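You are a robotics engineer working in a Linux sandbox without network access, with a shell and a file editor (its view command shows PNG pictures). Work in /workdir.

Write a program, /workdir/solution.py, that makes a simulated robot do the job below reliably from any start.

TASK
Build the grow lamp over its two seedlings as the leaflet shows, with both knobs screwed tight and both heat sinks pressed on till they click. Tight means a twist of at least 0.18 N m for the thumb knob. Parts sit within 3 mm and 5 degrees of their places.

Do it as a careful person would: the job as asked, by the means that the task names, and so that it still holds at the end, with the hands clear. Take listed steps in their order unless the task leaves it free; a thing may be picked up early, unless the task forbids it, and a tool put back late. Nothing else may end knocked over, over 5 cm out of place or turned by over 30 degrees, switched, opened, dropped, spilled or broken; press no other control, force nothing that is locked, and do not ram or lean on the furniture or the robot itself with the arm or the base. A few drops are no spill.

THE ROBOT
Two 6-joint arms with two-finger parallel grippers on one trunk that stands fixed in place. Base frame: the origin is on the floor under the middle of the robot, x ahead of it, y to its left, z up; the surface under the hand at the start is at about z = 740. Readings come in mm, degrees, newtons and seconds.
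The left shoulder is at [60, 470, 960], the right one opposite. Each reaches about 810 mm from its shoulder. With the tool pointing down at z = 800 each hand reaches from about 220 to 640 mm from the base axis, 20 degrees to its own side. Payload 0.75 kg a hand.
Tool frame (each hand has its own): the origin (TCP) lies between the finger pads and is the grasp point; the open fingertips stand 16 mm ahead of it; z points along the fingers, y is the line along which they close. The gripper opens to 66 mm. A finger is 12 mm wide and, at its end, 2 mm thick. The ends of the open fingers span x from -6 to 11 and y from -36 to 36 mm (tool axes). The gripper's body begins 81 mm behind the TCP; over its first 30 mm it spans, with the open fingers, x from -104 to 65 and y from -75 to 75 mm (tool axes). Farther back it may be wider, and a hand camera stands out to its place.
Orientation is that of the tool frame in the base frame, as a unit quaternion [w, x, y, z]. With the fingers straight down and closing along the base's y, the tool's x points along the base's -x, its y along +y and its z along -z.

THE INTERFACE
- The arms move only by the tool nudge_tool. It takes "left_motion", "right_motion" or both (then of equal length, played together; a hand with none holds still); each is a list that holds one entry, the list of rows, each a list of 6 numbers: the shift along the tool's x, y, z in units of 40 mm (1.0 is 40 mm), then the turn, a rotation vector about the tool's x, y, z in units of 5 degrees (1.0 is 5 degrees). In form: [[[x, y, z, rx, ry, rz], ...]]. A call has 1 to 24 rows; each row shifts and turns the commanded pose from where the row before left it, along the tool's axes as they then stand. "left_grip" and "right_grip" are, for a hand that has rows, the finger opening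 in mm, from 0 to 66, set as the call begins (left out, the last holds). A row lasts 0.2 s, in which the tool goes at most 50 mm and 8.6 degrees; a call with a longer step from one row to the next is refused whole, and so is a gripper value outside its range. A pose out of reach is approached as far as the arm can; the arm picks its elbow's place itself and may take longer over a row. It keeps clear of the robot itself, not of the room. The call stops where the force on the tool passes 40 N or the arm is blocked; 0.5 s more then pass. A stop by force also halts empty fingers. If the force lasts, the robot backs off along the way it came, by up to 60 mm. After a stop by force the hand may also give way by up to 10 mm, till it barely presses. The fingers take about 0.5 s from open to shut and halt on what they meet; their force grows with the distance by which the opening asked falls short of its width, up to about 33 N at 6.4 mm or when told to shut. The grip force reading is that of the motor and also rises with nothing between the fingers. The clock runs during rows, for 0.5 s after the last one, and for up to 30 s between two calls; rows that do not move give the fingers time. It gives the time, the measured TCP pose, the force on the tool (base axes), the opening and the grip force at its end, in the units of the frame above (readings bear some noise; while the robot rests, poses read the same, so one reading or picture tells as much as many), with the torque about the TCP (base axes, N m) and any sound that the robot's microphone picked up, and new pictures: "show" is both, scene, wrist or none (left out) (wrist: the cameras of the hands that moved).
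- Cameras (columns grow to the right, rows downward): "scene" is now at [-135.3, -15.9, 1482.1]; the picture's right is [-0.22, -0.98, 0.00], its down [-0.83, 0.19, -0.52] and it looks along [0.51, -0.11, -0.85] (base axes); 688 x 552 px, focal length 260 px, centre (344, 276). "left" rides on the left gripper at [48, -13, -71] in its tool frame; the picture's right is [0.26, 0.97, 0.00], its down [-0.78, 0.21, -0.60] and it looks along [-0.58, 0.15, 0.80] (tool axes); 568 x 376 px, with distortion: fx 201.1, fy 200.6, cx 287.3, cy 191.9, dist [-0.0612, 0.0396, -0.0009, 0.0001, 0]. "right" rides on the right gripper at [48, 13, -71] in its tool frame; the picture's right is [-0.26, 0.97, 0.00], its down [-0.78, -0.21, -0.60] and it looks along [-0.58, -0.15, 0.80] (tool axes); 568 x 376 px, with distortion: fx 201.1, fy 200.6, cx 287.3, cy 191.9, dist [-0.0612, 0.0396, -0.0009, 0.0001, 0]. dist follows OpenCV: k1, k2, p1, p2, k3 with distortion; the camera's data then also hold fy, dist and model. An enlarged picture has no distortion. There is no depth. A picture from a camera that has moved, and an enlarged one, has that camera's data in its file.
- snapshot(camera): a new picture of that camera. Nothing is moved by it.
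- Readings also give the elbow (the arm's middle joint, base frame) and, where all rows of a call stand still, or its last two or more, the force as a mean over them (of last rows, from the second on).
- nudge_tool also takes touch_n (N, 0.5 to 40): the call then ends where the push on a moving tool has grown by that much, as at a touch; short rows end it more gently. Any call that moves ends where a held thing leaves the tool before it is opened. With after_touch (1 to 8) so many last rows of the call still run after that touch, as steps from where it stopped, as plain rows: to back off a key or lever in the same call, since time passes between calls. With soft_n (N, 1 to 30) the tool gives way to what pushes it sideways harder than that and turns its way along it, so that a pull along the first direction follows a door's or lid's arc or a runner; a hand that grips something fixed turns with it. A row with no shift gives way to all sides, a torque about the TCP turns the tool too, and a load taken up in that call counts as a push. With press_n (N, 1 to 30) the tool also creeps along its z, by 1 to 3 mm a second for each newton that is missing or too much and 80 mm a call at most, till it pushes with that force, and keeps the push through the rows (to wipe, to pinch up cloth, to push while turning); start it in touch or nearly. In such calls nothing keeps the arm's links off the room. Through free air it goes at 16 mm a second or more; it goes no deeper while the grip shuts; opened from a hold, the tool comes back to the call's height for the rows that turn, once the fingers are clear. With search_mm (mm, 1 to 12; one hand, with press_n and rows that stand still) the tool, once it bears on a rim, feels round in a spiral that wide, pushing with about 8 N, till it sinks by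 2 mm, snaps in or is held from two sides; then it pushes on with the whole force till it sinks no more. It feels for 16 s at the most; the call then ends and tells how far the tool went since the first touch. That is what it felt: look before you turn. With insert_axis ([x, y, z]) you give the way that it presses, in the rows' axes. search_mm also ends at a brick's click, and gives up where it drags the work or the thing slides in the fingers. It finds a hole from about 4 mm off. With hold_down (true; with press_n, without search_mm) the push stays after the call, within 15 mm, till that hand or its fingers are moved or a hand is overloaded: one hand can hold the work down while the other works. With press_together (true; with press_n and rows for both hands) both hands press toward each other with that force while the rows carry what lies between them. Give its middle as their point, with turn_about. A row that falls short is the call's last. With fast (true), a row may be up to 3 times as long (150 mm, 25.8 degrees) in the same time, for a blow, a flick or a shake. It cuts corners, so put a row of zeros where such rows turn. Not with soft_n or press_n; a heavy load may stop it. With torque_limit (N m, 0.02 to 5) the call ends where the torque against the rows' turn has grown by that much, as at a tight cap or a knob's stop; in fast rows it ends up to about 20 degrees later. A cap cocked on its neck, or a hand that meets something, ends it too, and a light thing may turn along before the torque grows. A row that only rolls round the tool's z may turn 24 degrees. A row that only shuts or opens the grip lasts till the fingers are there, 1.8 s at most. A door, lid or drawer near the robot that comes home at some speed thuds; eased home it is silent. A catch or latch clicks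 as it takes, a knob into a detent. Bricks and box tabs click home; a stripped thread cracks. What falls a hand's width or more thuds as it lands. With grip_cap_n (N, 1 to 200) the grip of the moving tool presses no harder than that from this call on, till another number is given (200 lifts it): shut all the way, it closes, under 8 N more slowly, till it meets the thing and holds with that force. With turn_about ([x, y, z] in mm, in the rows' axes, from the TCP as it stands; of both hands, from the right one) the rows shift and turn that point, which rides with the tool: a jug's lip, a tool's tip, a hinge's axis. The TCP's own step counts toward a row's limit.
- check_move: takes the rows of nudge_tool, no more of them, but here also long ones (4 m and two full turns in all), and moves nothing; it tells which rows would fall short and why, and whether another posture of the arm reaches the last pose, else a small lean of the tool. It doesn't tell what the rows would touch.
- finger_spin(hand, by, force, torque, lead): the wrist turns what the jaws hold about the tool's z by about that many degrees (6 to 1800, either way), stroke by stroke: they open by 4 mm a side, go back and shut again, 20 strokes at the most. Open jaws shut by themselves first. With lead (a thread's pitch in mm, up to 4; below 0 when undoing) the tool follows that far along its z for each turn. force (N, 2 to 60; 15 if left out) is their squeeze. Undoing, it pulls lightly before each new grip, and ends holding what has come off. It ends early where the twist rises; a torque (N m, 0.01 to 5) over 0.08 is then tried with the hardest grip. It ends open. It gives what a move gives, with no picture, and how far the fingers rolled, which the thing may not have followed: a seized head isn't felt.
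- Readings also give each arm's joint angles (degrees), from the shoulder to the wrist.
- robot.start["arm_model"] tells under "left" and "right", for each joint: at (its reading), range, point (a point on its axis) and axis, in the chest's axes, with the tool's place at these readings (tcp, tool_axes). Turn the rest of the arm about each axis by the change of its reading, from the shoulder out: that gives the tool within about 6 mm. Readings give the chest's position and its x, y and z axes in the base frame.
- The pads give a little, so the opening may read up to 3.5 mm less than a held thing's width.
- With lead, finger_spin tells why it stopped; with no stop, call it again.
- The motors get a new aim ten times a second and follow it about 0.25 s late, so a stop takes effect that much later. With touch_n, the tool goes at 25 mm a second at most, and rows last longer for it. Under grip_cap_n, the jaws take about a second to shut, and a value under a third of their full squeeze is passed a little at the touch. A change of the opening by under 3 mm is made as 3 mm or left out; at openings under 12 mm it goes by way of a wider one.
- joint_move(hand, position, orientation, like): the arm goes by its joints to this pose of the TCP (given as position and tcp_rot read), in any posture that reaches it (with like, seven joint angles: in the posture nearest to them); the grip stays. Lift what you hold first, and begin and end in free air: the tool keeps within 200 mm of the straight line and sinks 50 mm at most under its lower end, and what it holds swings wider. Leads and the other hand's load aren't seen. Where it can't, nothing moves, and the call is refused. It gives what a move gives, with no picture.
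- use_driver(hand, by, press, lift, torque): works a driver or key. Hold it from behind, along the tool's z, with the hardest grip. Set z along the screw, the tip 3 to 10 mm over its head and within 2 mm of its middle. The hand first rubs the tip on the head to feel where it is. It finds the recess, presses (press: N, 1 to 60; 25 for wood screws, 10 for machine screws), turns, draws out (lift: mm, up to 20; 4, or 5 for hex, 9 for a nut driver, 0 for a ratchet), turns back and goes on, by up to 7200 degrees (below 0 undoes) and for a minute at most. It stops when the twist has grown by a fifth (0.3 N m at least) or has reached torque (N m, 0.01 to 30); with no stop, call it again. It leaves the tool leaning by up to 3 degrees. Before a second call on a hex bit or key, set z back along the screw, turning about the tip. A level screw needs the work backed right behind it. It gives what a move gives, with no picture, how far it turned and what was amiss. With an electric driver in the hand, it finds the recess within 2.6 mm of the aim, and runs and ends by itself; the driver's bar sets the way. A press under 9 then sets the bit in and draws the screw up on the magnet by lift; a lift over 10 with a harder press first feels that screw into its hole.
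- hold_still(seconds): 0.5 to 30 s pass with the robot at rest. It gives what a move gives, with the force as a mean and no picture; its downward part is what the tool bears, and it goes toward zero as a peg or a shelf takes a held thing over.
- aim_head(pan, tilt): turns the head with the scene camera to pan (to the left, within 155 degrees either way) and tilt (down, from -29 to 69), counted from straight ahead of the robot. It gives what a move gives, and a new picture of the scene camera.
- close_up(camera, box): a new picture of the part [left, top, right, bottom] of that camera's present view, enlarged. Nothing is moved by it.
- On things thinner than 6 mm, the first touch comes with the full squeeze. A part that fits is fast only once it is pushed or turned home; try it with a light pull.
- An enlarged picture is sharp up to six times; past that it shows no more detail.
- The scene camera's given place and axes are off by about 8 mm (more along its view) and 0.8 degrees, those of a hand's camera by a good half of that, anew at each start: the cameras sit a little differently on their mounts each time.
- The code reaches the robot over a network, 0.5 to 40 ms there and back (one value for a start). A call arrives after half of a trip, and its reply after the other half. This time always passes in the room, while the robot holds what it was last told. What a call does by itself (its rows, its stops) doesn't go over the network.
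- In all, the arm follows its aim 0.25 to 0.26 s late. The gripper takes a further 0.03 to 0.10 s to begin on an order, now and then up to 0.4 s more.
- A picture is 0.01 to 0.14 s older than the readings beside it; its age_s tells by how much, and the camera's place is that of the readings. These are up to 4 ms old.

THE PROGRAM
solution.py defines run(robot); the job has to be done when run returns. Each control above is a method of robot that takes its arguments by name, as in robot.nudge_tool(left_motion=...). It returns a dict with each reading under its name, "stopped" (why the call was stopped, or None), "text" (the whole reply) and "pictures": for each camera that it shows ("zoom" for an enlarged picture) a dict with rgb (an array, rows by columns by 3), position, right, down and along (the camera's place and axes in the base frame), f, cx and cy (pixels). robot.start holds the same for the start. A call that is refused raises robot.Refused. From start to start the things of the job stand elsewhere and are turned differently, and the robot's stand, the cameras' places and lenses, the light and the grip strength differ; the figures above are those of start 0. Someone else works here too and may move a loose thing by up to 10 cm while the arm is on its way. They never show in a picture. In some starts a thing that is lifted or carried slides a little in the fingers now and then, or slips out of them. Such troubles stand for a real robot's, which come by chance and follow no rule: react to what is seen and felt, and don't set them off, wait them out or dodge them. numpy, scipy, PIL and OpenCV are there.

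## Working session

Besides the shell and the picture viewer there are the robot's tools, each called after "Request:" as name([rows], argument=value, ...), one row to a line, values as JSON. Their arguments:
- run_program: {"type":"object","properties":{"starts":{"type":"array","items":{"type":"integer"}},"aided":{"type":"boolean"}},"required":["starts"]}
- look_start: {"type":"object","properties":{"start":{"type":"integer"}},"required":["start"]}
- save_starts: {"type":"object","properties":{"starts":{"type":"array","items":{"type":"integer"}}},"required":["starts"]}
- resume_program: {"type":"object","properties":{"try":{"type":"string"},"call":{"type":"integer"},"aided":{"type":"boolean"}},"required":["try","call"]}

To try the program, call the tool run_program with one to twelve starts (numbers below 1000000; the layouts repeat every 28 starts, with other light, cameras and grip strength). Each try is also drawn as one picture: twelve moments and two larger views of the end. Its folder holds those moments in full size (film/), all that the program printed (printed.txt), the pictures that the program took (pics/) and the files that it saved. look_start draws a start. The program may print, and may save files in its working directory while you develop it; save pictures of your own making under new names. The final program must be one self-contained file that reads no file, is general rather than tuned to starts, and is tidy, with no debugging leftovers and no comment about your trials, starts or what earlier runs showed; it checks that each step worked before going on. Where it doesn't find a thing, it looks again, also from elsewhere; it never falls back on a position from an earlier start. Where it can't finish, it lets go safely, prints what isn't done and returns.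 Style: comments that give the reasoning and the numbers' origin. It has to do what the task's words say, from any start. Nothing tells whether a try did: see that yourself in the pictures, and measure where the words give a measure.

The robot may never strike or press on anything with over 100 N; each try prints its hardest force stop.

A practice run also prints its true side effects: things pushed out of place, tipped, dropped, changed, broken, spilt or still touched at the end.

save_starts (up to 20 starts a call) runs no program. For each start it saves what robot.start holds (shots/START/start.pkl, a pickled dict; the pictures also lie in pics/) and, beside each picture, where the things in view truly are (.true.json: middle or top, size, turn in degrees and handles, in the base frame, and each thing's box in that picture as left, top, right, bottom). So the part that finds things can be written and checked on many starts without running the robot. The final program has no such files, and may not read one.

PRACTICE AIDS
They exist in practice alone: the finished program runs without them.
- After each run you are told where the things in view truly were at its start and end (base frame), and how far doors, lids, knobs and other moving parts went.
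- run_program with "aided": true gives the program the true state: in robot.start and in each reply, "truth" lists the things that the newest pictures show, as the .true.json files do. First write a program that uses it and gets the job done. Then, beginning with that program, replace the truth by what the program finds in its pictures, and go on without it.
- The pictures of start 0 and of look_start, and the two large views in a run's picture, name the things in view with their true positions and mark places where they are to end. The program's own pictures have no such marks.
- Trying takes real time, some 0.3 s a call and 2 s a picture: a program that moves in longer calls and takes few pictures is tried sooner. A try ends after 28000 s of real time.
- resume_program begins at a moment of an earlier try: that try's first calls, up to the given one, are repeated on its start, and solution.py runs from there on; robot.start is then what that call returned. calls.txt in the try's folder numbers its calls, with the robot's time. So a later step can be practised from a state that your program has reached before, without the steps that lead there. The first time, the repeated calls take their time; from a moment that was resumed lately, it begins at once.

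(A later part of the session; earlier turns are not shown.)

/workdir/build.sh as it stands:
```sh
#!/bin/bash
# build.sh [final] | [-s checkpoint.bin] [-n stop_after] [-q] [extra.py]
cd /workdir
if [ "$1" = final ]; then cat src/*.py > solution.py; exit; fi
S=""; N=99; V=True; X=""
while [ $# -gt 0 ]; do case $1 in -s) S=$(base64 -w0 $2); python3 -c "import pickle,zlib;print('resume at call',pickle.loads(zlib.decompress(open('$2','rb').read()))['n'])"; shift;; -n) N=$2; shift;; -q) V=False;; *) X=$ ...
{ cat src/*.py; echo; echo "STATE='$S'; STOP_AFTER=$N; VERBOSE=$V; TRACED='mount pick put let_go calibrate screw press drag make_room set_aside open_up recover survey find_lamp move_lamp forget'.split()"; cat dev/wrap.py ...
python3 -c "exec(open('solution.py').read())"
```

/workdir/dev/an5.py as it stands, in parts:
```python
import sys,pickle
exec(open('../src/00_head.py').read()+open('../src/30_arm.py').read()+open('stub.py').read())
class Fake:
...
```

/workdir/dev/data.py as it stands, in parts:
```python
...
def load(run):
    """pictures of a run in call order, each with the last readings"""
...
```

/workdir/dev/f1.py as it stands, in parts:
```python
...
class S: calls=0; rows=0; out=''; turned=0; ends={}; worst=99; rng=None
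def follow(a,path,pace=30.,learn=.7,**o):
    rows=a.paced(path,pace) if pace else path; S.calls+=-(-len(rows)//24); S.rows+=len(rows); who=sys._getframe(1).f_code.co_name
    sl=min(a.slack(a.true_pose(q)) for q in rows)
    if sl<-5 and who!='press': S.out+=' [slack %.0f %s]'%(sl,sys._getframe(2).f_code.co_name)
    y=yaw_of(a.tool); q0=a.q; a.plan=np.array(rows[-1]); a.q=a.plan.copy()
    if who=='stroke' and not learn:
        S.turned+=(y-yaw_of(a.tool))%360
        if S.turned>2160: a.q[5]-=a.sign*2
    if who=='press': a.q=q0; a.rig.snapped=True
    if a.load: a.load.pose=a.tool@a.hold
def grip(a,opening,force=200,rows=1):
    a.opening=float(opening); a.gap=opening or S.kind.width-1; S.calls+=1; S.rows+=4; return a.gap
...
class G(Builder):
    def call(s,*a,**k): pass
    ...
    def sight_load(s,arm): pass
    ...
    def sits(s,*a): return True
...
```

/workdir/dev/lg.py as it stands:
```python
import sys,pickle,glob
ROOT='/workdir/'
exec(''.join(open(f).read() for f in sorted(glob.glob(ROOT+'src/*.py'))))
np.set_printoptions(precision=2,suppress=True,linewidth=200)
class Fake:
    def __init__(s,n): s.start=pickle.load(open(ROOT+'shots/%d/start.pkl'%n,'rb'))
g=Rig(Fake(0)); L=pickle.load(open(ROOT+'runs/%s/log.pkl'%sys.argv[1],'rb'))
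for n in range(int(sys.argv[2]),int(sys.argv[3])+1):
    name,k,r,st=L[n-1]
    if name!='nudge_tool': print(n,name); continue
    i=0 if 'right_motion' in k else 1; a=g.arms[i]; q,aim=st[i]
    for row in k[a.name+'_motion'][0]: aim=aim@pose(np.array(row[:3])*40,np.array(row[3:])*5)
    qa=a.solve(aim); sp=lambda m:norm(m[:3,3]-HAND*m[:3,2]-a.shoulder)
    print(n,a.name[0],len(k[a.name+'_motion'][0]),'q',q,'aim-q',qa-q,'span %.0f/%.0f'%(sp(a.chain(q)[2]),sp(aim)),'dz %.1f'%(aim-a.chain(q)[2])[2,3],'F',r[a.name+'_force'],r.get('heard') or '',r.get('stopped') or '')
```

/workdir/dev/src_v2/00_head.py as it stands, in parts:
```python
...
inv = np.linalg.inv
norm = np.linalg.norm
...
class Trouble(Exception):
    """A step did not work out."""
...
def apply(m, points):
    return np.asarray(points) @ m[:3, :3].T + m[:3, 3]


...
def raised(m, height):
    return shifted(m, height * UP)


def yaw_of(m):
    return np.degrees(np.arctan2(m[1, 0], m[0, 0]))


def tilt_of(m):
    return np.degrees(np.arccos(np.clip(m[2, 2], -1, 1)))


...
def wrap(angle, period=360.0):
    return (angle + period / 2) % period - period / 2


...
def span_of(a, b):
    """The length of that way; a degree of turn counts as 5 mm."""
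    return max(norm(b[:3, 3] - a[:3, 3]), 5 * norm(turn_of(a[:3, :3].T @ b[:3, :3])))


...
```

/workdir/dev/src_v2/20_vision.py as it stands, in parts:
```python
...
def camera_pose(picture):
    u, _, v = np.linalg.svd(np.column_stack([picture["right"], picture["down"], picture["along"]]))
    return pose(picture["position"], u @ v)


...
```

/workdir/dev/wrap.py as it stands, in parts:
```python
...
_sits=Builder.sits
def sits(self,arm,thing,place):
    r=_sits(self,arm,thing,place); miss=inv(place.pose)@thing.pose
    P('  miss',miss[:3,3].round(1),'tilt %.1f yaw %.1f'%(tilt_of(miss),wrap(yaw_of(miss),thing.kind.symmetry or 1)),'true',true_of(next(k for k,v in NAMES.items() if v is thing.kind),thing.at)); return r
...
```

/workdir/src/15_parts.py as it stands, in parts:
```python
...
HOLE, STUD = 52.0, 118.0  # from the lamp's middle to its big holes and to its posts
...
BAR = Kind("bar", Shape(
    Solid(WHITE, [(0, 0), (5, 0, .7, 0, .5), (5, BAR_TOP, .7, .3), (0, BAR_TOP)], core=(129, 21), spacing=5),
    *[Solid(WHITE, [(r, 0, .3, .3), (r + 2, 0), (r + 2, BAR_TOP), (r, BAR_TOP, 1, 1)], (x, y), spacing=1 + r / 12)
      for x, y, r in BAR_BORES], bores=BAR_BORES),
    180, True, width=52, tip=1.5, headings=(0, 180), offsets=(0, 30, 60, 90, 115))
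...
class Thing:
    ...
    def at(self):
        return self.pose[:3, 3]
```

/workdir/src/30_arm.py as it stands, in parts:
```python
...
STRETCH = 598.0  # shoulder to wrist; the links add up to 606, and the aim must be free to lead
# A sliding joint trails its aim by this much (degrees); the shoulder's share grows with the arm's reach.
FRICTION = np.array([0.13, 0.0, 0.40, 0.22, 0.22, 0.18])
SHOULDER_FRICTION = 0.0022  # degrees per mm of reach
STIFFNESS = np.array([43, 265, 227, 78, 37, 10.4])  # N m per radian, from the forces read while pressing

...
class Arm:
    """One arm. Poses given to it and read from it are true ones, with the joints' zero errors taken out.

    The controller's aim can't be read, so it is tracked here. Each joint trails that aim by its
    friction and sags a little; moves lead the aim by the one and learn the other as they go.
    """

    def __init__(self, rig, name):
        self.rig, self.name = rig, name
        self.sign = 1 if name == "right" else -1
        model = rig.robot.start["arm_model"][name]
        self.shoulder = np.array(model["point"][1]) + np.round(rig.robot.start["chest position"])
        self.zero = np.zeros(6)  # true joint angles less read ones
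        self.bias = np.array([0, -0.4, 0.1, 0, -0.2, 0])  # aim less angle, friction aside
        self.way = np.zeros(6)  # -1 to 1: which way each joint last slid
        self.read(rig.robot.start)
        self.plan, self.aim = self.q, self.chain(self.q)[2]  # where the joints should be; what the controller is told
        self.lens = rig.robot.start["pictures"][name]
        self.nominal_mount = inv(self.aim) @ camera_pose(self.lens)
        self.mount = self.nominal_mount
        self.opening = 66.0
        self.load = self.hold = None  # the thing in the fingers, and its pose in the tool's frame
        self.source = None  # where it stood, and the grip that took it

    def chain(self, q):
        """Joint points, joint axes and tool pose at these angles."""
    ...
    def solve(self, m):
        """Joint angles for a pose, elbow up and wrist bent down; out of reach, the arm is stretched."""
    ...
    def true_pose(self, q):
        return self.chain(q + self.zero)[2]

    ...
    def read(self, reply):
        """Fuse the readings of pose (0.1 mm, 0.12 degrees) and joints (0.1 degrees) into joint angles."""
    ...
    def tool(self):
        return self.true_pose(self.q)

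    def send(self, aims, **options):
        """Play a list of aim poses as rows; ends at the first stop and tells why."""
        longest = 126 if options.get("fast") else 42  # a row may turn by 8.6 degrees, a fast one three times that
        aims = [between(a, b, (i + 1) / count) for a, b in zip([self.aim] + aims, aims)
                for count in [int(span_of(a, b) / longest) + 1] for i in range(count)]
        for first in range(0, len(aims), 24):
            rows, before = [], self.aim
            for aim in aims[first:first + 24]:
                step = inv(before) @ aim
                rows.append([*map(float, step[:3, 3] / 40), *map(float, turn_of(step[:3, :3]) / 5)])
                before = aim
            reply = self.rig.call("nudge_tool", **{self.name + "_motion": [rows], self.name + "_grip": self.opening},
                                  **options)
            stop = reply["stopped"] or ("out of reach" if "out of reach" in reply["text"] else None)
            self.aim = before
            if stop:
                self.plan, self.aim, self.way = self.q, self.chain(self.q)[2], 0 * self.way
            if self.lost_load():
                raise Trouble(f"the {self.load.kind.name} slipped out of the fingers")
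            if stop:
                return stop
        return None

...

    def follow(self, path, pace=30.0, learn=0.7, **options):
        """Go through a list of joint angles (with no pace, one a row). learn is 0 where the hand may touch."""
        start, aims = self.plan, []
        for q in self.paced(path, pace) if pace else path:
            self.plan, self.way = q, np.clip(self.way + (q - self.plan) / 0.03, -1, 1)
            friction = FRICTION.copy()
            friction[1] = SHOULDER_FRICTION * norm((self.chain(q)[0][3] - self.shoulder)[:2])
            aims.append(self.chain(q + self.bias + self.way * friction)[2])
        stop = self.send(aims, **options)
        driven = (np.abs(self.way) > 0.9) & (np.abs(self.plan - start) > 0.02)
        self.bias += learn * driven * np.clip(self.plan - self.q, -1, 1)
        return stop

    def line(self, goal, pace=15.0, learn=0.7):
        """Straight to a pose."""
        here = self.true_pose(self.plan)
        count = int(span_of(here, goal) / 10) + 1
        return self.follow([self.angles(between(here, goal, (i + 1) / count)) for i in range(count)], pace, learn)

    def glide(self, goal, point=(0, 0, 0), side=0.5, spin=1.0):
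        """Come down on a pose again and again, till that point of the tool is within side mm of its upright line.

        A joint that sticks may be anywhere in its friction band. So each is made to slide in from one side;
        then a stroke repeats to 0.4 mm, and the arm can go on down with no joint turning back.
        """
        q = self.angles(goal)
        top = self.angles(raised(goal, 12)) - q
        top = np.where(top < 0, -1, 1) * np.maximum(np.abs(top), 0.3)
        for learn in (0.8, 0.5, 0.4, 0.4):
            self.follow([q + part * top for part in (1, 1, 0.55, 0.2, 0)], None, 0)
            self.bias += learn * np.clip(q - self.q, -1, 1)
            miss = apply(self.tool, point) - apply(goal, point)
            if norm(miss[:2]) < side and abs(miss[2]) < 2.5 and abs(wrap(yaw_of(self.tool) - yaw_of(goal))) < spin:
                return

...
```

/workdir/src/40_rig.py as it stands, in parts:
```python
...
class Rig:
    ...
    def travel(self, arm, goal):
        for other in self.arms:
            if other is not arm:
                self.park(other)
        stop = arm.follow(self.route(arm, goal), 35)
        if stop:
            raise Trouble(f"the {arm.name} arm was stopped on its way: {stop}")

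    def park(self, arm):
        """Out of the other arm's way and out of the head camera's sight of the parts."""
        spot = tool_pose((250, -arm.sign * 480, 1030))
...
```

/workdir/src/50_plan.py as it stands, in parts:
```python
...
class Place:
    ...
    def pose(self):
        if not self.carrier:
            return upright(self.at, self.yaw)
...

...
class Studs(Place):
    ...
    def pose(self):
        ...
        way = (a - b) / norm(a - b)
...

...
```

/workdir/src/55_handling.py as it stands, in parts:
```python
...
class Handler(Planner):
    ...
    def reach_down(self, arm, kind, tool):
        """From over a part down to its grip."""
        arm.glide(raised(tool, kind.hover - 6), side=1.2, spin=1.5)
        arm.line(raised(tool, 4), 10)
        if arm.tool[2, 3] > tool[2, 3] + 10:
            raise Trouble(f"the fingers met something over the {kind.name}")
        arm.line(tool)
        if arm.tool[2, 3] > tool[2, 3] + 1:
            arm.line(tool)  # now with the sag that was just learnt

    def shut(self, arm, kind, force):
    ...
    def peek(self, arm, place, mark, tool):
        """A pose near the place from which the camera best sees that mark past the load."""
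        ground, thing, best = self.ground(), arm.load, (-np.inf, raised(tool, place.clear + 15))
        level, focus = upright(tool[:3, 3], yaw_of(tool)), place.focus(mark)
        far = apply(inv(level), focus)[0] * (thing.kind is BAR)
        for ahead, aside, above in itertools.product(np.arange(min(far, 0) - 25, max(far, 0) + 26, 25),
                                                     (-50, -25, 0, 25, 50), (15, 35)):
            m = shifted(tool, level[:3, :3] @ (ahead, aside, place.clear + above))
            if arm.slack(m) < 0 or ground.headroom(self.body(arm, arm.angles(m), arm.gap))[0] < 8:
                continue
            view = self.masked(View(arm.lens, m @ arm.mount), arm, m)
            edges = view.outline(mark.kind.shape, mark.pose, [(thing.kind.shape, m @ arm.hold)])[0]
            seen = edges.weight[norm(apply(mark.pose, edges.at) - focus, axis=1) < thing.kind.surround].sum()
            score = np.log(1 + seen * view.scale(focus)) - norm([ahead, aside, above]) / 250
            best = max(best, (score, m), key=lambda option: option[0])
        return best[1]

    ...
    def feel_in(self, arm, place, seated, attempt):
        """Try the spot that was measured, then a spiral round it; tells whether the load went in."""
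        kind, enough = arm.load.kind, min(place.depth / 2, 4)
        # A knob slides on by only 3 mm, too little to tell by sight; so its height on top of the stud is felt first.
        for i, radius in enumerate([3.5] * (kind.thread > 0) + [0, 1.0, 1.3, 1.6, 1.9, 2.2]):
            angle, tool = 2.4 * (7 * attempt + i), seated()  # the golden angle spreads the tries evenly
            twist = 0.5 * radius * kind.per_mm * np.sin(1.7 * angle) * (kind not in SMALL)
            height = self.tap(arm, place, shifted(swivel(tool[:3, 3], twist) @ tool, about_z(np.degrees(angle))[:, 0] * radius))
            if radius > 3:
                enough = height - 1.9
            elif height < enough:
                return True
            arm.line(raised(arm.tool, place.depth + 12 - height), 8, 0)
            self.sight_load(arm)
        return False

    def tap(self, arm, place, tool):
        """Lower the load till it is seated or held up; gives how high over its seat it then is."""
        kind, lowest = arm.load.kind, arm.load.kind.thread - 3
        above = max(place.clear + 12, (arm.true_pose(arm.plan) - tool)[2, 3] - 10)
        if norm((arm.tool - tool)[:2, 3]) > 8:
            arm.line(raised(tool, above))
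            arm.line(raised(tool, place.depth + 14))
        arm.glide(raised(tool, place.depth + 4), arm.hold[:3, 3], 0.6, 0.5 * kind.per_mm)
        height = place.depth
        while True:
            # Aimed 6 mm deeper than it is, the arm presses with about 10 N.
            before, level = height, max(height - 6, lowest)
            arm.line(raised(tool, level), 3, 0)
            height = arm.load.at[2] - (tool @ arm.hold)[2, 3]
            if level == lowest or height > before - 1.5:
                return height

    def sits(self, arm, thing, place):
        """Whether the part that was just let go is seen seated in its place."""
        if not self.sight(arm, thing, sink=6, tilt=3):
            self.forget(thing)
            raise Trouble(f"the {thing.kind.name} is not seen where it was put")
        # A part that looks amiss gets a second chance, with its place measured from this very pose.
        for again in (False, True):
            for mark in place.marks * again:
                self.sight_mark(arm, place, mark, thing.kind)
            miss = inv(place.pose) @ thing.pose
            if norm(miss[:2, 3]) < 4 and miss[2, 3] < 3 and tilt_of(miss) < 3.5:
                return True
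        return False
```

```bash
cd /workdir && for s in 0 2 3 5; do echo "== $s"; awk '/ put /{printf "\n%s %s %s:",$1,$4,$NF} /mount/{printf "\n[%s]",$4} / tap /{printf " %s",$NF} /miss \[/{sub(/.*miss/,""); sub(/true.*/,""); printf " miss%s",$0} /TROUBLE|heard|!!/{sub(/^ *[0-9]+ +[0-9]+ +/,""); printf " <%s>",$0}' runs/023_start$s/out.txt | tr -s ' ' | awk '/^\[/{k=$0;next}{print k,$0;k=""}' | cut -c1-200 | head -26; done
```

```text
== 0
 
[saucer] 53 R (270,0,0): 0.09 miss [-0.2 -1.1 0.1] tilt 0.5 yaw 0.1 
[pot] 74 L (225,5,0): 6.49 0.38 miss [-0. -0.5 1.5] tilt 1.0 yaw 0.0 
[pot] 107 L (255,40,0): 3.76 miss [-0.5 0.7 -0.6] tilt 0.3 yaw -0.2 
[post] 125 L (180,0,0): 22.22 -1.16 miss [-0.6 -0.2 0.2] tilt 0.4 yaw 0.5 
[post] 152 L (270,20,0): miss [ 1.3 -1.4 1.5] tilt 0.2 yaw -0.1 
 168 R (270,0,0): -0.43 miss [ 0.5 0.1 -0.8] tilt 0.4 yaw 0.6 
[bar] 193 R (0,15,90): -0.00 miss [-0.1 -0.4 -0. ] tilt 0.1 yaw 0.0 
[knob] 220 R (60,0,0): miss [ 2. -2.5 1.1] tilt 0.3 yaw 13.9 
 238 L (60,0,0): 8.74 6.33 miss [ 0.7 -0. -1.3] tilt 0.5 yaw -14.9 
[knob] 376 R (150,0,0): 10.03 7.34 miss [0.3 1. 1.4] tilt 0.4 yaw 16.7 
[shade] 498 R (330,20,0): 4.57 4.62 4.66 24.08 4.83 25.19 24.70 4.90 4.77 4.71 25.36 12.14 4.58 4.61 5.00 25.57 25.08 25.26 5.45 5.38 5.46 25.08 5.14 25.05 24.50 5.52 5.24 25.08 6.02 24.64 <TROUBLE th
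 781 R (60,20,0):
 800 L (225,15,0): 0.41 miss [-1.3 -0. -1.3] tilt 0.1 yaw -0.2 
[shade] 830 R (315,0,0): -0.43 miss [ 0. -0.8 -0.6] tilt 0.1 yaw -0.2 
[light] 858 L (240,15,0): 0.20 miss [-0. -1. 0.4] tilt 1.3 yaw -0.0 
[light] 882 R (15,0,0): 7.73 <!! nudge_tool None ['heard: thud']> 0.56 miss [-1. 0.3 0.6] tilt 1.3 yaw -0.4 
[heat] 915 R (330,20,0): 1.00 miss [ 0.9 -1.1 0.9] tilt 0.3 yaw -0.2 <!! nudge_tool None ['heard: snap']>
[heat] 961 R (300,0,0): 0.72 miss [ 0.3 -1.1 0.3] tilt 0.5 yaw -2.3 <!! nudge_tool None ['heard: snap']>
== 2
 
[saucer] 54 R (270,0,0): 0.33 miss [ 1.1 -1.1 0.2] tilt 0.3 yaw 0.1 
[pot] 72 L (225,0,0): -0.54 miss [0.1 1. 0. ] tilt 0.6 yaw -0.1 
[pot] 96 L (300,0,0): miss [ 2.1 1.3 -0.6] tilt 0.2 yaw 0.0 
 113 R (315,0,0): 1.83 miss [-0.7 0.4 -0.5] tilt 0.8 yaw 0.3 
 136 R (0,0,0): miss [ 0.2 -0.3 -0.5] tilt 0.4 yaw -0.2 
[post] 154 L (270,0,0): -0.49 miss [-0.5 0.9 -0.1] tilt 0.4 yaw -0.2 
[post] 179 L (270,10,0): miss [ 1.3 -1.1 0.1] tilt 0.5 yaw 0.3 
 196 R (270,0,0): -1.00 miss [ 0.6 0.1 -0.7] tilt 0.3 yaw -1.0 
[bar] 224 L (180,20,115): 14.84 24.63 15.66 24.95 24.37 24.73 24.81 24.61 24.31 23.94 23.87 4.32 24.72 24.23 24.50 24.01 23.99 24.68 2.02 miss [-1.7 -0.1 -1.8] tilt 0.3 yaw -0.2 
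[knob] 385 R (60,15,0): miss [1.4 3. 0.3] tilt 0.3 yaw 0.2 
 404 L (240,0,0): 7.64 5.46 miss [-0. 0. -2.1] tilt 0.4 yaw 14.3 
[knob] 529 R (150,35,0): 8.85 7.35 6.51 miss [-0.3 -0.1 0.1] tilt 0.1 yaw -13.6 
[shade] 696 R (315,20,0): -0.84 miss [ 0.1 -0. -0.8] tilt 0.1 yaw 0.0 
[shade] 723 R (330,20,0): -0.51 miss [-0. -0.9 -1.2] tilt 0.1 yaw -0.3 
[light] 749 L (165,10,0): 0.41 miss [ 1.4 -1. 0.6] tilt 1.1 yaw 0.2 
[light] 770 R (285,0,0): 0.15 miss [0.5 0.5 1.3] tilt 1.1 yaw 0.1 
[heat] 793 L (240,10,0): 0.96 miss [ 0.1 -0.9 0.6] tilt 0.1 yaw 1.3 <!! nudge_tool None ['heard: snap']>
[heat] 825 R (300,0,0): 0.97 miss [ 0.4 -0.2 0.6] tilt 0.5 yaw -0.2 <!! nudge_tool None ['heard: snap']>
== 3
 
[saucer] 57 L (270,0,0): -0.25 miss [-0.3 2. 0. ] tilt 0.8 yaw 0.1 
[pot] 76 L (240,0,0): -1.38 miss [0.4 0.3 0.4] tilt 0.5 yaw -0.5 
[pot] 98 L (225,0,0): -0.92 miss [-0. -0.2 0.7] tilt 0.7 yaw -0.4 
[post] 121 L (270,0,0): -0.70 miss [ 0.2 0.1 -1.5] tilt 0.4 yaw 0.8 
[post] 144 L (270,15,0): -0.98 miss [ 1. -1.8 -0.9] tilt 0.7 yaw -0.5 
[bar] 171 L (180,10,0): <!! nudge_tool stopped in row 8 (left hand): the held thing left the tool; the commanded pose is now the measured one []> <TROUBLE the bar slipped out of the fingers>
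 192 L (180,5,0): 12.15 23.89 -0.15 miss [-0.3 -1.1 -0.4] tilt 0.3 yaw 0.1 
[knob] 236 R (60,0,0): miss [0.4 0.3 0.4] tilt 0.4 yaw -0.5 
 255 L (345,0,0): 8.74 6.68 miss [-0.2 -0.1 -0.7] tilt 0.2 yaw 2.3 
[knob] 376 R (0,10,0): 10.00 7.34 miss [-0.2 0.4 -0.2] tilt 0.3 yaw 11.8 
[shade] 712 L (225,10,0): -0.32 miss [ 0.5 -0.4 -0.5] tilt 0.1 yaw -0.2 
[shade] 738 R (330,30,0): -1.00 miss [ 0.4 -0.9 -0.4] tilt 0.1 yaw 0.5 
[light] 769 L (315,0,0): 0.08 miss [ 0.7 -0.1 0.6] tilt 1.1 yaw 0.2 
[light] 793 L (195,0,0): 5.05 5.32 2.87 miss [1.1 0.6 0.7] tilt 1.0 yaw 0.2 
[heat] 831 L (300,35,0): 1.39 miss [-0.5 -0.7 1.4] tilt 0.7 yaw 0.3 <!! nudge_tool None ['heard: snap']>
[heat] 867 R (0,25,0): 6.18 1.72 miss [0.8 0.6 0.5] tilt 0.3 yaw -8.0 <!! nudge_tool None ['heard: snap']>
== 5
 
[saucer] 54 R (270,0,0): 0.18 miss [1.1 0.2 0.1] tilt 2.1 yaw -0.6 
[pot] 75 R (315,0,0): -1.34 miss [ 0.1 -0.1 -0.4] tilt 0.5 yaw 0.3 
[pot] 96 R (60,35,0): -1.53 miss [ 0.4 -0.5 -1.3] tilt 0.2 yaw -0.5 
[post] 124 L (180,5,0): 22.09 -1.14 miss [0.3 0.6 1. ] tilt 0.5 yaw 0.9 
[post] 157 L (270,5,0): miss [-0.1 -1.8 -0.1] tilt 0.5 yaw 0.3 
 174 R (270,0,0): -0.57 miss [-0.2 0. -1.4] tilt 0.0 yaw -0.5 
[bar] 199 R (0,30,0): 23.24 -0.90 miss [ 0.9 -0. -1.2] tilt 0.7 yaw -0.1 
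[knob] 234 R (60,0,0): miss [ 2.7 1.9 -1.2] tilt 0.5 yaw 3.4 
 252 L (270,5,0): 9.51 6.92 miss [-0.4 0.3 -0.3] tilt 0.5 yaw 11.5 
[knob] 447 R (60,0,0): 8.73 5.80 miss [ 0.1 -0.1 -1.4] tilt 0.5 yaw -7.4 
[shade] 562 R (315,10,0): -0.31 miss [ 0.5 0.3 -2. ] tilt 0.4 yaw -0.2 
[shade] 589 R (330,25,0): -0.17 miss [ 0.2 -0.8 -1.7] tilt 0.3 yaw -0.2 
[light] 616 R (15,10,0): 0.30 miss [-0.6 -0.5 0.2] tilt 0.6 yaw -0.1 
[light] 643 L (300,0,0): miss [-0.5 -0.4 -0.1] tilt 0.4 yaw -0.0 
 663 R (330,0,0): -0.07 miss [-0.3 -0.8 0.2] tilt 0.4 yaw -0.3 
[heat] 684 R (315,10,0): <!! nudge_tool None ['heard: thud']> <!! nudge_tool None ['heard: thud']> <TROUBLE the heat sink does not go in>
 757 R (315,10,0): <TROUBLE something stands on the spot that seemed bare>
 775 R (315,10,0): <TROUBLE something stands on the spot that seemed bare>
 792 R (315,10,0): <!! nudge_tool stopped in row 3 (right hand): the force on the tool passed its limit at 40 N (the readings are from after the stop); the commanded pose is now the measured one []> <
 809 R (315,10,0): <!! nudge_tool stopped in row 3 (right hand): the force on the tool passed its limit at 42 N (the readings are from after the stop); the commanded pose is now the measured one []> <
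 826 R (315,10,0): <!! nudge_tool stopped in row 3 (right hand): the force on the tool passed its limit at 49 N (the readings are from after the stop); the commanded pose is now the measured one []> <
```

```bash
cd /workdir && awk '$1>=214 && $1<=372' runs/023_start2/out.txt | grep -vE " (line|glide|grip) " | cut -c1-135 | head -75; awk '$1>=228 && $1<=246' runs/023_start2/out.txt | grep -E " (line|glide|grip) " | cut -c1-135
```

```text
 217   373     fit#78 bar 0.92 [576.46 -10.22 739.28] yaw 91.4 tilt 0.2 d [-1.7 -1.  -0.7  0.2 -0.  -0. ]
 224   383   put L place[443 -21 894] (180,20,115)
 226   387     fit#79 bar 0.88 [491.6  -50.92 920.88] yaw 90.3 tilt 1.9 d [-1.5  0.1 -0.2  0.1 -0.5 -0.2]
 227   387     fit#80 post 0.93 [ 442.94 -136.31  754.07] yaw -0.0 tilt 0.4 d [-0.3  1.9 -0.   0.   0.   0.4]
 229   388     fit#81 bar 0.90 [492.91 -43.8  931.13] yaw 90.4 tilt 0.3 d [ 0.2 -0.   0.1  0.  -0.1 -0. ]
 230   388     fit#82 post 0.83 [440.48  97.78 755.23] yaw -179.8 tilt 0.4 d [ 0.1 -0.6  0.4 -0.3  0.  -0.1]
 240   400     tap L place[443 -21 895] [441.5  98.4 913.2] -> 14.84
 242   402     fit#83 bar 0.90 [443.11 -18.83 929.8 ] yaw 90.6 tilt 1.7 d [ 0.2  0.1  0.1 -0.2  1.9 -0.1]
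 247   410     tap L place[443 -21 895] [440.9  98.7 913.2] -> 24.63
 249   411     fit#84 bar 0.88 [444.13 -20.4  926.15] yaw 91.0 tilt 0.2 d [-0.1 -0.  -0.1 -0.1 -0.   0. ]
 254   416     tap L place[443 -21 895] [441.7  96.8 913.3] -> 15.66
 256   418     fit#85 bar 0.88 [446.51 -20.95 928.6 ] yaw 91.4 tilt 1.5 d [ 0.1  0.   0.1 -0.1  1.5 -0. ]
 258   421     tap L place[443 -21 895] [442.6  99.  913.2] -> 24.95
 260   422     fit#86 bar 0.89 [446.71 -20.4  926.25] yaw 91.2 tilt 0.7 d [-0.1 -0.  -0.  -0.  -0.  -0. ]
 265   430     tap L place[443 -21 895] [439.8  97.5 913.3] -> 24.37
 267   431     fit#87 bar 0.88 [444.   -21.3  926.25] yaw 90.9 tilt 0.3 d [ 0.   0.   0.  -0.  -0.1  0. ]
 269   434     tap L place[443 -21 895] [443.5  96.6 913.2] -> 24.73
 271   436     fit#88 bar 0.88 [447.7  -22.   924.26] yaw 91.4 tilt 0.7 d [-0.1 -0.  -0.   0.1 -0.9  0.1]
 273   438     fit#89 bar 0.88 [495.78 -78.97 942.94] yaw 91.0 tilt 0.4 d [-0.1  0.  -0.  -0.1 -0.1  0. ]
 274   438     fit#90 post 0.84 [ 442.65 -137.34  754.22] yaw 0.1 tilt 0.4 d [-0.3 -0.9  0.2 -0.1  0.   0.1]
 276   440     fit#91 bar 0.87 [493.86 -44.85 924.12] yaw 90.4 tilt 0.7 d [ 0.2 -0.1  0.1  0.  -0.  -0. ]
 277   440     fit#92 post 0.81 [440.78  98.31 755.51] yaw -179.8 tilt 0.5 d [-0.3 -0.3  0.3 -0.1  0.  -0.1]
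 282   448     tap L place[443 -21 895] [441.9  98.2 913.4] -> 24.81
 284   449     fit#93 bar 0.88 [444.12 -20.57 927.01] yaw 90.7 tilt 0.6 d [-0.1  0.  -0.1  0.  -0.1  0. ]
 287   454     tap L place[443 -21 895] [442.9  98.7 913.5] -> 24.61
 289   455     fit#94 bar 0.89 [447.26 -21.56 926.83] yaw 91.4 tilt 0.7 d [-0.   0.   0.   0.  -0.1  0. ]
 291   458     tap L place[443 -21 895] [440.7  98.8 913.4] -> 24.31
 293   459     fit#95 bar 0.88 [443.22 -20.72 926.78] yaw 90.7 tilt 0.5 d [ 0. -0. -0.  0. -0.  0.]
 298   467     tap L place[443 -21 895] [442.6  96.9 913.4] -> 23.94
 300   468     fit#96 bar 0.89 [448.11 -20.93 927.03] yaw 91.1 tilt 0.2 d [ 0.  -0.   0.  -0.1 -0.1 -0. ]
 302   472     tap L place[443 -21 895] [442.5 100.1 913.4] -> 23.87
 304   473     fit#97 bar 0.88 [448.35 -17.   925.26] yaw 91.4 tilt 0.2 d [-0. -0. -0.  0. -0.  0.]
 313   483     tap L place[443 -21 895] [440.   97.3 913.4] -> 4.32
 315   485     fit#98 bar 0.88 [443.13 -19.64 931.82] yaw 90.2 tilt 4.5 d [ 0.4 -0.1 -3.4 -0.1  5.2  0. ]
 317   487     fit#99 bar 0.89 [494.91 -52.71 931.12] yaw 90.8 tilt 1.3 d [-0.2  0.1 -0.3 -0.1 -0.7  0. ]
 318   487     fit#100 post 0.83 [ 443.52 -137.6   754.34] yaw 0.2 tilt 0.3 d [ 0.6 -0.   0.1 -0.1 -0.1  0.1]
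 320   489     fit#101 bar 0.89 [495.59 -44.04 924.09] yaw 90.5 tilt 2.0 d [-0.1  0.  -0.1 -0.1 -1.6  0. ]
 321   489     fit#102 post 0.74 [441.4   97.81 755.7 ] yaw -179.7 tilt 0.5 d [-0.4  0.6  0.2 -0.   0.1  0.1]
 325   495     tap L place[443 -21 895] [442.4  97.  917.4] -> 24.72
 327   496     fit#103 bar 0.89 [445.22 -21.31 927.65] yaw 91.1 tilt 0.6 d [ 0.  -0.   0.  -0.  -0.1  0. ]
 330   501     tap L place[443 -21 895] [442.3  96.  917.4] -> 24.23
 332   502     fit#104 bar 0.89 [446.74 -23.01 926.77] yaw 90.8 tilt 0.5 d [-0.1 -0.  -0.   0.  -1.   0. ]
 336   508     tap L place[443 -21 895] [443.4  98.  917.4] -> 24.50
 338   510     fit#105 bar 0.89 [447.8  -21.34 926.65] yaw 91.2 tilt 0.5 d [-0.  0.  0.  0. -1. -0.]
 340   513     tap L place[443 -21 895] [440.8  97.5 917.3] -> 24.01
 342   514     fit#106 bar 0.88 [443.94 -21.51 928.04] yaw 91.0 tilt 0.7 d [-0.  -0.  -0.   0.1 -0.1  0. ]
 344   517     tap L place[443 -21 895] [443.7  96.1 917.3] -> 23.99
 346   519     fit#107 bar 0.89 [447.25 -21.12 925.42] yaw 90.3 tilt 0.8 d [-0.   0.  -0.  -0.1 -0.5  0. ]
 348   522     tap L place[443 -21 895] [442.3  99.7 917.3] -> 24.68
 350   523     fit#108 bar 0.88 [446.23 -20.3  927.54] yaw 91.5 tilt 0.8 d [-0.   0.   0.   0.1 -0.1  0. ]
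 352   526     fit#109 bar 0.90 [495.65 -80.03 931.92] yaw 90.9 tilt 2.0 d [ 0.1 -0.1  0.1  0.  -2.  -0. ]
 353   526     fit#110 post 0.88 [ 443.18 -138.02  754.44] yaw 0.3 tilt 0.3 d [-0.3 -0.2  0.1 -0.1  0.   0.1]
 355   528     fit#111 bar 0.90 [468.42 -45.32 929.32] yaw 90.3 tilt 0.4 d [-0.2  0.1 -0.1  0.  -0.2  0. ]
 356   528     fit#112 post 0.87 [441.36  98.37 756.15] yaw -179.8 tilt 0.3 d [ 0.3 -1.1  0.5  0.2  0.1 -0.1]
 371   543     tap L place[443 -20 895] [442.   99.  917.6] -> 2.02
 371   543   let_go L bar
 231   391       line z949.2 err [-1.6 -0.8  0.6] [-0.3  0.1 -0.1] F [11.5, -7.9, -0.9] 51.8
 232   391       line z951.2 err [0.1 0.5 3.8] [-0.1 -0.4 -0.2] F [-0.9, 0.4, -6.5] 51.8
 235   396       glide 3 err [ 0.  -0.3 -0.2] [-0.3  0.   0.1]
 236   397       line z931.2 err [ 0.6 -0.5  4. ] [-0.3 -0.1 -0.1] F [0.8, -0.7, 3.2] 51.8
 237   398       line z929.2 err [ 1.3 -0.3  4.3] [-0.4 -0.1 -0. ] F [1.5, 0.4, 3.7] 51.8
 238   399       line z927.4 err [ 0.9 -0.5  3.8] [-0.4 -0.1 -0.1] F [1.5, -1.3, 4.2] 51.8
 239   400       line z925.2 err [ 0.7 -0.5  4.2] [-0.4 -0.1 -0.1] F [0.2, -1.2, 3.7] 51.8
 240   400       line z923.4 err [ 0.1 -0.5  4.6] [-0.4 -0.1 -0.1] F [1.0, -0.3, 4.2] 51.8
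 241   402     line z948.4 err [-0.6  1.5 -4.8] [0.5 0.4 0.1] F [0.6, -0.9, -6.6] 51.8
 246   408       glide 4 err [-0.1 -0.1  0.5] [ 0.1 -0.1 -0. ]
```

```bash
cd /workdir && awk '$1>=858' runs/023_start3/out.txt | cut -c1-135; awk '$1>=162 && $1<=222' runs/023_start3/out.txt | grep -vE " (line|glide|grip) " | cut -c1-135
```

```text
 861  1488     fit#123 heat sink 0.89 [ 559.54 -113.62  739.77] yaw -12.8 tilt 0.1 d [ 2.1  1.7 -0.2  0.1 -0.1  0.4]
 862  1492     glide 1 err [ 0.8  0.2 -1.2] [0.2 0.1 0.2]
 863  1493     line z764.8 err [ 0.7 -1.6  2.9] [-0.2 -0.1 -0.2] F [-7.0, -7.1, 2.6] 65.6
 864  1494     line z760.8 err [ 1.6 -1.   1.5] [ 0.  -0.2 -0. ] F [-11.0, -8.5, 3.3] 65.6
 865  1495     line z760.8 err [ 2.7 -0.8  0.9] [ 0.4 -0.5 -0. ] F [3.5, 3.3, 1.8] 65.6
 866  1496     grip (0, 200, 4) 46.4 33.0
 867  1498     line z791.3 err [ 0.4  0.4 -3.5] [ 0.   0.2 -0.1] F [5.5, 6.1, -5.3] 46.4
 867  1498   put R place[426  53 919] (0,25,0)
 870  1504     fit#124 heat sink 0.90 [380.29  84.81 945.77] yaw 80.5 tilt 0.9 d [-0.5 -0.5  0.2  0.3 -0.   0.2]
 871  1504     fit#125 shade 0.80 [424.28  53.39 882.56] yaw 110.6 tilt 0.1 d [ 1.   1.   0.8 -0.   0.1 -0. ]
 872  1507       line z970.9 err [ 0.3 -0.1  3.8] [ 0.1 -0.   0.3] F [-8.5, -10.4, -2.6] 46.4
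 873  1508       line z961.9 err [ 0.7 -0.9 -2.4] [-0.1  0.2 -0.3] F [13.5, 18.1, 3.2] 46.4
 874  1509       glide 1 err [-0.1 -0.3 -0.6] [ 0.1 -0.3  0.1]
 875  1511       line z941.9 err [-1.1 -0.3  3.7] [ 0.2 -0.1 -0.2] F [-2.3, -2.4, -5.0] 46.4
 876  1511       line z939.5 err [-1.1 -0.2  7.5] [ 0.2 -0.  -0.1] F [-1.7, -0.7, -1.4] 46.4
 876  1511     tap R place[424  53 920] [424.6  51.9 940.9] -> 6.18
 877  1513     line z959.9 err [-0.4 -1.3  6.2] [ 0.3 -0.1 -0.2] F [-1.6, -0.6, -5.0] 46.4
 878  1513     fit#126 heat sink 0.87 [424.08  51.62 944.81] yaw 80.7 tilt 0.7 d [-0.1  0.  -0.   0.1  0.  -0. ]
 882  1519       glide 4 err [0.4 0.3 1.5] [-0.1  0.1  0.2]
 883  1520       line z941.9 err [-0.3 -0.1  0.8] [ 0.3 -0.   0.2] F [13.9, 18.2, 1.9] 46.1
 884  1522       line z937.9 err [-0.1 -1.   4.7] [ 0.6 -0.3 -0.2] F [13.4, 15.0, 3.1] 46.1
 884  1522     tap R place[424  53 920] [423.8  52.5 940.9] -> 1.72
 884  1522   let_go R heat sink
 886  1523     grip (66.0,) 66.0 0.2
 887  1525     line z980.7 err [ 0.3 -0.3  3.4] [ 0.2 -0.4 -0.2] F [-11.9, -15.2, -4.7] 66.0
 888  1525     fit#127 heat sink 0.90 [423.86  54.34 920.08] yaw 73.0 tilt 0.3 d [ 0.6  0.9 -1.1  0.1  0.9 -7.8]
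 888  1525   sits R heat sink[424  54 920] place[424  53 920] -> True
 888  1525     miss [0.8 0.6 0.5] tilt 0.3 yaw -8.0 true None
 888  1525 CHECKPOINT 14 call 888
 888  1525 press heat sink[424  54 920]
 893  1540   glide 3 err [-0.1  0.9 -1. ] [0.3 0.1 0.1]
 894  1541   line z965.1 err [-0.4  0.9  1.7] [-0.2 -0.3  0.2] F [13.9, -14.9, 3.7] 0.0
 895  1542     push 10 tool [424.77  55.5  965.98] yaw 118.3 gap 0.0 26.1 F [1.0, -1.4, 15.2] T [0.22, 0.24, -0.07]
 896  1543     push 14 tool [424.76  55.59 965.59] yaw 118.4 gap 0.0 25.6 F [2.2, -3.1, 20.0] T [0.24, 0.05, 0.05]
 897  1544   !! nudge_tool None ['heard: snap']
 897  1544     push 18 tool [424.36  55.3  964.74] yaw 118.3 gap 0.0 26.0 F [-3.1, 3.2, 20.5] T [0.06, -0.15, -0.02]
 899  1546   line z986.2 err [ 1.6  0.2 -5.3] [ 0.2  0.2 -0. ] F [6.1, -7.3, 3.5] 0.0
 900  1550 doubts []
 900  1550 cpu 78
 162   270     fit#77 post 0.86 [416.98 -11.77 753.99] yaw 81.5 tilt 0.7 d [-0.  -0.9 -0.1 -0.2  0.1 -0.8]
 162   270   sits L post[417 -12 754] place[415 -13 755] -> True
 162   270     miss [ 1.  -1.8 -0.9] tilt 0.7 yaw -0.5 true None
 162   270 CHECKPOINT 5 call 162
 162   270 mount bar place[432 104 894]
 162   270   plan bar[565 129 740] place[432 104 894] -> (5.79,L,(180,10,0),place[432 104 894],(180,10,0))
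 162   270   pick L bar[565 129 740] (180,10,0)
 164   275     fit#78 bar 0.91 [566.07 128.8  739.19] yaw 88.4 tilt 0.1 d [-0.7 -1.1 -0.8 -0.1  0.   0. ]
 171   285   put L place[432 104 894] (180,10,0)
 172   288     !! nudge_tool stopped in row 8 (left hand): the held thing left the tool; the commanded pose is now the measured one []
 172   288     TROUBLE the bar slipped out of the fingers
 172   288   recover
 174   291     survey [553.26 133.04 896.74]
 183   298       stock#5 gone () new (bar[554 131 740]) missing ()
 183   298   plan bar[554 131 740] place[432 104 894] -> (4.79,L,(180,5,0),place[432 104 894],(180,5,0))
 183   298   pick L bar[554 131 740] (180,5,0)
 186   305     fit#79 bar 0.92 [554.67 130.39 739.31] yaw 88.7 tilt 0.1 d [-0.4 -0.3 -0.7 -0.1  0.1 -0. ]
 192   314   put L place[432 104 894] (180,5,0)
 194   318     fit#80 bar 0.81 [367.26  -4.21 929.99] yaw 82.0 tilt 1.0 d [-0.8  0.1  0.3 -0.3  0.  -0. ]
 195   318     fit#81 post 0.73 [416.29 -11.67 753.74] yaw 81.6 tilt 0.5 d [ 0.3  0.2 -0.2  0.2  0.1  0.1]
 197   321     fit#82 bar 0.86 [438.15 181.34 929.46] yaw 81.3 tilt 0.4 d [ 0.3  0.2  0.4 -0.  -0.2  0.1]
 198   321     fit#83 post 0.75 [447.03 222.01 754.47] yaw 83.0 tilt 0.4 d [0.3 1.3 1.2 0.  0.  0.1]
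 207   333     tap L place[432 105 894] [432.3 107.6 910.3] -> 12.15
 209   334     fit#84 bar 0.84 [434.31 103.69 928.31] yaw 82.2 tilt 5.1 d [ 0.  -0.   0.2 -0.1  4.7 -0.2]
 211   337     tap L place[432 105 894] [431.5 107.5 910.1] -> 23.89
 213   339     fit#85 bar 0.87 [435.9  105.37 929.72] yaw 81.8 tilt 0.8 d [ 0.  -0.  -0.   0.1 -0.7 -0. ]
 222   350     tap L place[432 105 894] [432.3 105.7 910.1] -> -0.15
 222   350   let_go L bar
```

```bash
cd /workdir && cp -r src dev/src_v3 && python3 - <<'E'
def sub(f,a,b):
    s=open(f).read(); assert s.count(a)==1,(f,a,s.count(a)); open(f,'w').write(s.replace(a,b))
f='src/30_arm.py'
sub(f,'''# A sliding joint trails its aim by this much (degrees); the shoulder's share grows with the arm's reach.
FRICTION = np.array([0.13, 0.0, 0.40, 0.22, 0.22, 0.18])
SHOULDER_FRICTION = 0.0022  # degrees per mm of reach
''','''# Degrees by which a joint sags below its aim, and by which it trails it while it slides (fitted to the readings).
# The second rows are the growth of each per metre of reach.
SAG = np.array([[0, 0, 0.3, 0, 0.1, 0], [0, 2.7, 0, 0, 0, 0]])
FRICTION = np.array([[0.11, 0.3, 0.38, 0.16, 0.21, 0.21], [0, 1.7, 0, 0, 0, 0]])
''')
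sub(f,'''    The controller's aim can't be read, so it is tracked here. Each joint trails that aim by its
    friction and sags a little; moves lead the aim by the one and learn the other as they go.
''','''    The controller's aim can't be read, and it wanders by 0.4 mm a call. So it is tracked here, led by the
    joints' sag and friction, and put right after each free move from where the joints have come to rest.
''')
sub(f,'''        self.bias = np.array([0, -0.4, 0.1, 0, -0.2, 0])  # aim less angle, friction aside
''','')
sub(f,'''self.plan, self.aim = self.q, self.chain(self.q)[2]  # where the joints should be; what the controller is told
''','''self.plan, self.aim = self.q, self.aim_for(self.q)  # where the joints should be; what the controller is told
''')
sub(f,"self.nominal_mount = inv(self.aim) @ camera_pose(self.lens)","self.nominal_mount = inv(self.tool) @ camera_pose(self.lens)")
sub(f,'''    def send(self, aims, **options):''','''    def aim_for(self, q):
        reach = norm((self.chain(q)[0][3] - self.shoulder)[:2]) / 1000
        return self.chain(q + (1, reach) @ (self.way * FRICTION - SAG))[2]

    def correct(self, trust):
        """Take that share of each joint's miss as an error of the tracked aim."""
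        self.aim = self.chain(self.solve(self.aim) + trust * np.clip(self.q - self.plan, -1.5, 1.5))[2]

    def send(self, aims, **options):''')
sub(f,'''            friction = FRICTION.copy()
            friction[1] = SHOULDER_FRICTION * norm((self.chain(q)[0][3] - self.shoulder)[:2])
            aims.append(self.chain(q + self.bias + self.way * friction)[2])
        stop = self.send(aims, **options)
        driven = (np.abs(self.way) > 0.9) & (np.abs(self.plan - start) > 0.02)
        self.bias += learn * driven * np.clip(self.plan - self.q, -1, 1)
''','''            aims.append(self.aim_for(q))
        stop = self.send(aims, **options)
        self.correct(learn * (np.abs(self.way) > 0.9) * (np.abs(self.plan - start) > 0.02))
''')
s=open(f).read().replace("learn=0.7","learn=0.6"); open(f,'w').write(s)
sub(f,'''        for learn in (0.8, 0.5, 0.4, 0.4):
            self.follow([q + part * top for part in (1, 1, 0.55, 0.2, 0)], None, 0)
            self.bias += learn * np.clip(q - self.q, -1, 1)
''','''        for trust in (0.6, 0.5, 0.5, 0.5):
            self.follow([q + part * top for part in (1, 1, 0.55, 0.2, 0)], None, 0)
            self.correct(trust)
''')
f='src/40_rig.py'
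sub(f,'''            raise Trouble(f"the {arm.name} arm was stopped on its way: {stop}")
''','''            raise Trouble(f"the {arm.name} arm was stopped on its way: {stop}")
        if span_of(arm.tool, goal) > 6:
            arm.line(goal)
''')
f='src/55_handling.py'
sub(f,'''        if arm.tool[2, 3] > tool[2, 3] + 1:
            arm.line(tool)  # now with the sag that was just learnt
''','''        if abs(arm.tool[2, 3] - tool[2, 3]) > 1.5:
            arm.line(tool)  # now with the aim put right
''')
sub(f,"raised(tool, place.clear + 15))","raised(tool, place.clear + 20))")
sub(f,"(-50, -25, 0, 25, 50), (15, 35)):","(-50, -25, 0, 25, 50), (20, 35)):")
sub(f,"kind, enough = arm.load.kind, min(place.depth / 2, 4)","kind, enough = arm.load.kind, place.depth / 2")
sub(f,'''            if radius > 3:
                enough = height - 1.9
            elif height < enough:
                return True
            arm.line(raised(arm.tool, place.depth + 12 - height), 8, 0)
''','''            if radius > 3:
                enough = height - 1.9
            elif height < enough and self.both_ends_down(arm, place):
                return True
            arm.line(raised(arm.tool, place.depth + 12 - height), 8, 0)
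''')
s=open(f).read()
a=s.index("    def tap(self"); b=s.index("    def sits(self")
s=s[:a]+'''    def both_ends_down(self, arm, place):
        """The bar swings between the pads if only one of its ends finds its stud."""
        if arm.load.kind is not BAR:
            return True
        self.sight_load(arm)
        return apply(arm.load.pose, [(-STUD, 0, 0), (STUD, 0, 0)])[:, 2].max() < place.pose[2, 3] + place.depth - 8

    def tap(self, arm, place, tool):
        """Lower the load till it is seated or held up; gives how high over its seat it then is."""
        seat, level = (tool @ arm.hold)[2, 3], place.depth + 4
        if norm((arm.tool - tool)[:2, 3]) > 8:
            arm.line(raised(tool, max(place.clear + 18, (arm.true_pose(arm.plan) - tool)[2, 3] - 10)))
            arm.line(raised(tool, level + 10))
        arm.glide(raised(tool, level), arm.hold[:3, 3], 0.6, 0.5 * arm.load.kind.per_mm)
        height = arm.load.at[2] - seat
        while level > -9:
            # The arm presses with 2 N for each mm that it stays behind, so steps are short near the rim and the seat.
            before, step = height, 7 if 8 < height < place.depth - 4 else 4
            level -= step
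            arm.line(raised(tool, level), 3, 0)
            height = arm.load.at[2] - seat
            if height > level + 2.5 and (height > before - step / 3 or height < 1.5):
                break
        return height

'''+s[b:]
open(f,'w').write(s)
sub(f,'''            if norm(miss[:2, 3]) < 4 and miss[2, 3] < 3 and tilt_of(miss) < 3.5:
''','''            askew = abs(wrap(yaw_of(miss), thing.kind.symmetry)) if thing.kind.keyed and place.carrier else 0
            if norm(miss[:2, 3]) < 4 and miss[2, 3] < 3 and max(tilt_of(miss), askew) < 3.5:
''')
s=open('dev/wrap.py').read().replace("learn=.7","learn=.6"); open('dev/wrap.py','w').write(s)
s=open('dev/f1.py').read().replace("learn=.7","learn=.6").replace("    if a.load: a.load.pose=a.tool@a.hold","    if a.load: a.load.pose=a.tool@a.hold\n    a.aim=a.chain(a.q)[2]"); open('dev/f1.py','w').write(s)
E
grep -n bias src/*.py
./build.sh && cd dev && python3 f1.py 0 0; awk '$1>=376 && $1<=712' ../runs/023_start3/out.txt | grep -E "piece" | awk 'NR%6==0' | cut -c1-100 | head -40
```

```text
 0 sau:r0 pot:r10 pot:l10 pos:l0> pos:r0 pos:l20 bar:r20@30 kno:r0/90 kno:r0> kno:l0/90 sha:r0 sha:r30 mod:r0 mod:l10 sin:r0 press:r0 sin:r20 press:l10 | 523 calls 3575 rows 20s
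 418   747       piece 45 of 270 twist 0.00 T 0.05 err [-0.  -0.1  0.1] 27.5
 448   801       piece 45 of 540 twist 0.14 T 0.07 err [1.  0.2 0.1] 27.5
 478   856       piece 45 of 810 twist 0.06 T 0.11 err [-0.8 -0.2  0. ] 27.5
 508   910       piece 45 of 1080 twist 0.07 T 0.03 err [ 0.4  0.6 -0.7] 27.7
 538   965       piece 45 of 1350 twist 0.11 T 0.06 err [-0.4  0.2 -1.4] 27.7
 568  1020       piece 45 of 1620 twist 0.02 T 0.09 err [-0.2  0.3  0.1] 27.5
 594  1068       piece 22 of 1822 twist 0.07 T 0.05 err [-0.7 -0.2 -2.5] 27.5
 612  1100       piece 22 of 1957 twist 0.08 T 0.02 err [-0.1  0.  -0.1] 27.5
 630  1133       piece 22 of 2092 twist 0.06 T 0.07 err [-0.9 -0.5  0.6] 27.5
 648  1165       piece 4 of 2209 twist 0.28 T 0.31 err [-0.3  0.9 -1.6] 27.5
 654  1173       piece 28 of 2233 twist 0.30 T 0.29 err [ 0.   0.3 -1.6] 27.7
 668  1194       piece 8 of 2275 twist 0.22 T 0.34 err [-0.3  0.5 -0.9] 27.7
 674  1202       piece 32 of 2299 twist 0.29 T 0.30 err [-0.3  0.  -1.1] 27.7
 688  1225       piece 8 of 2360 twist 0.29 T 0.37 err [-0.3  0.5 -0.6] 27.5
```

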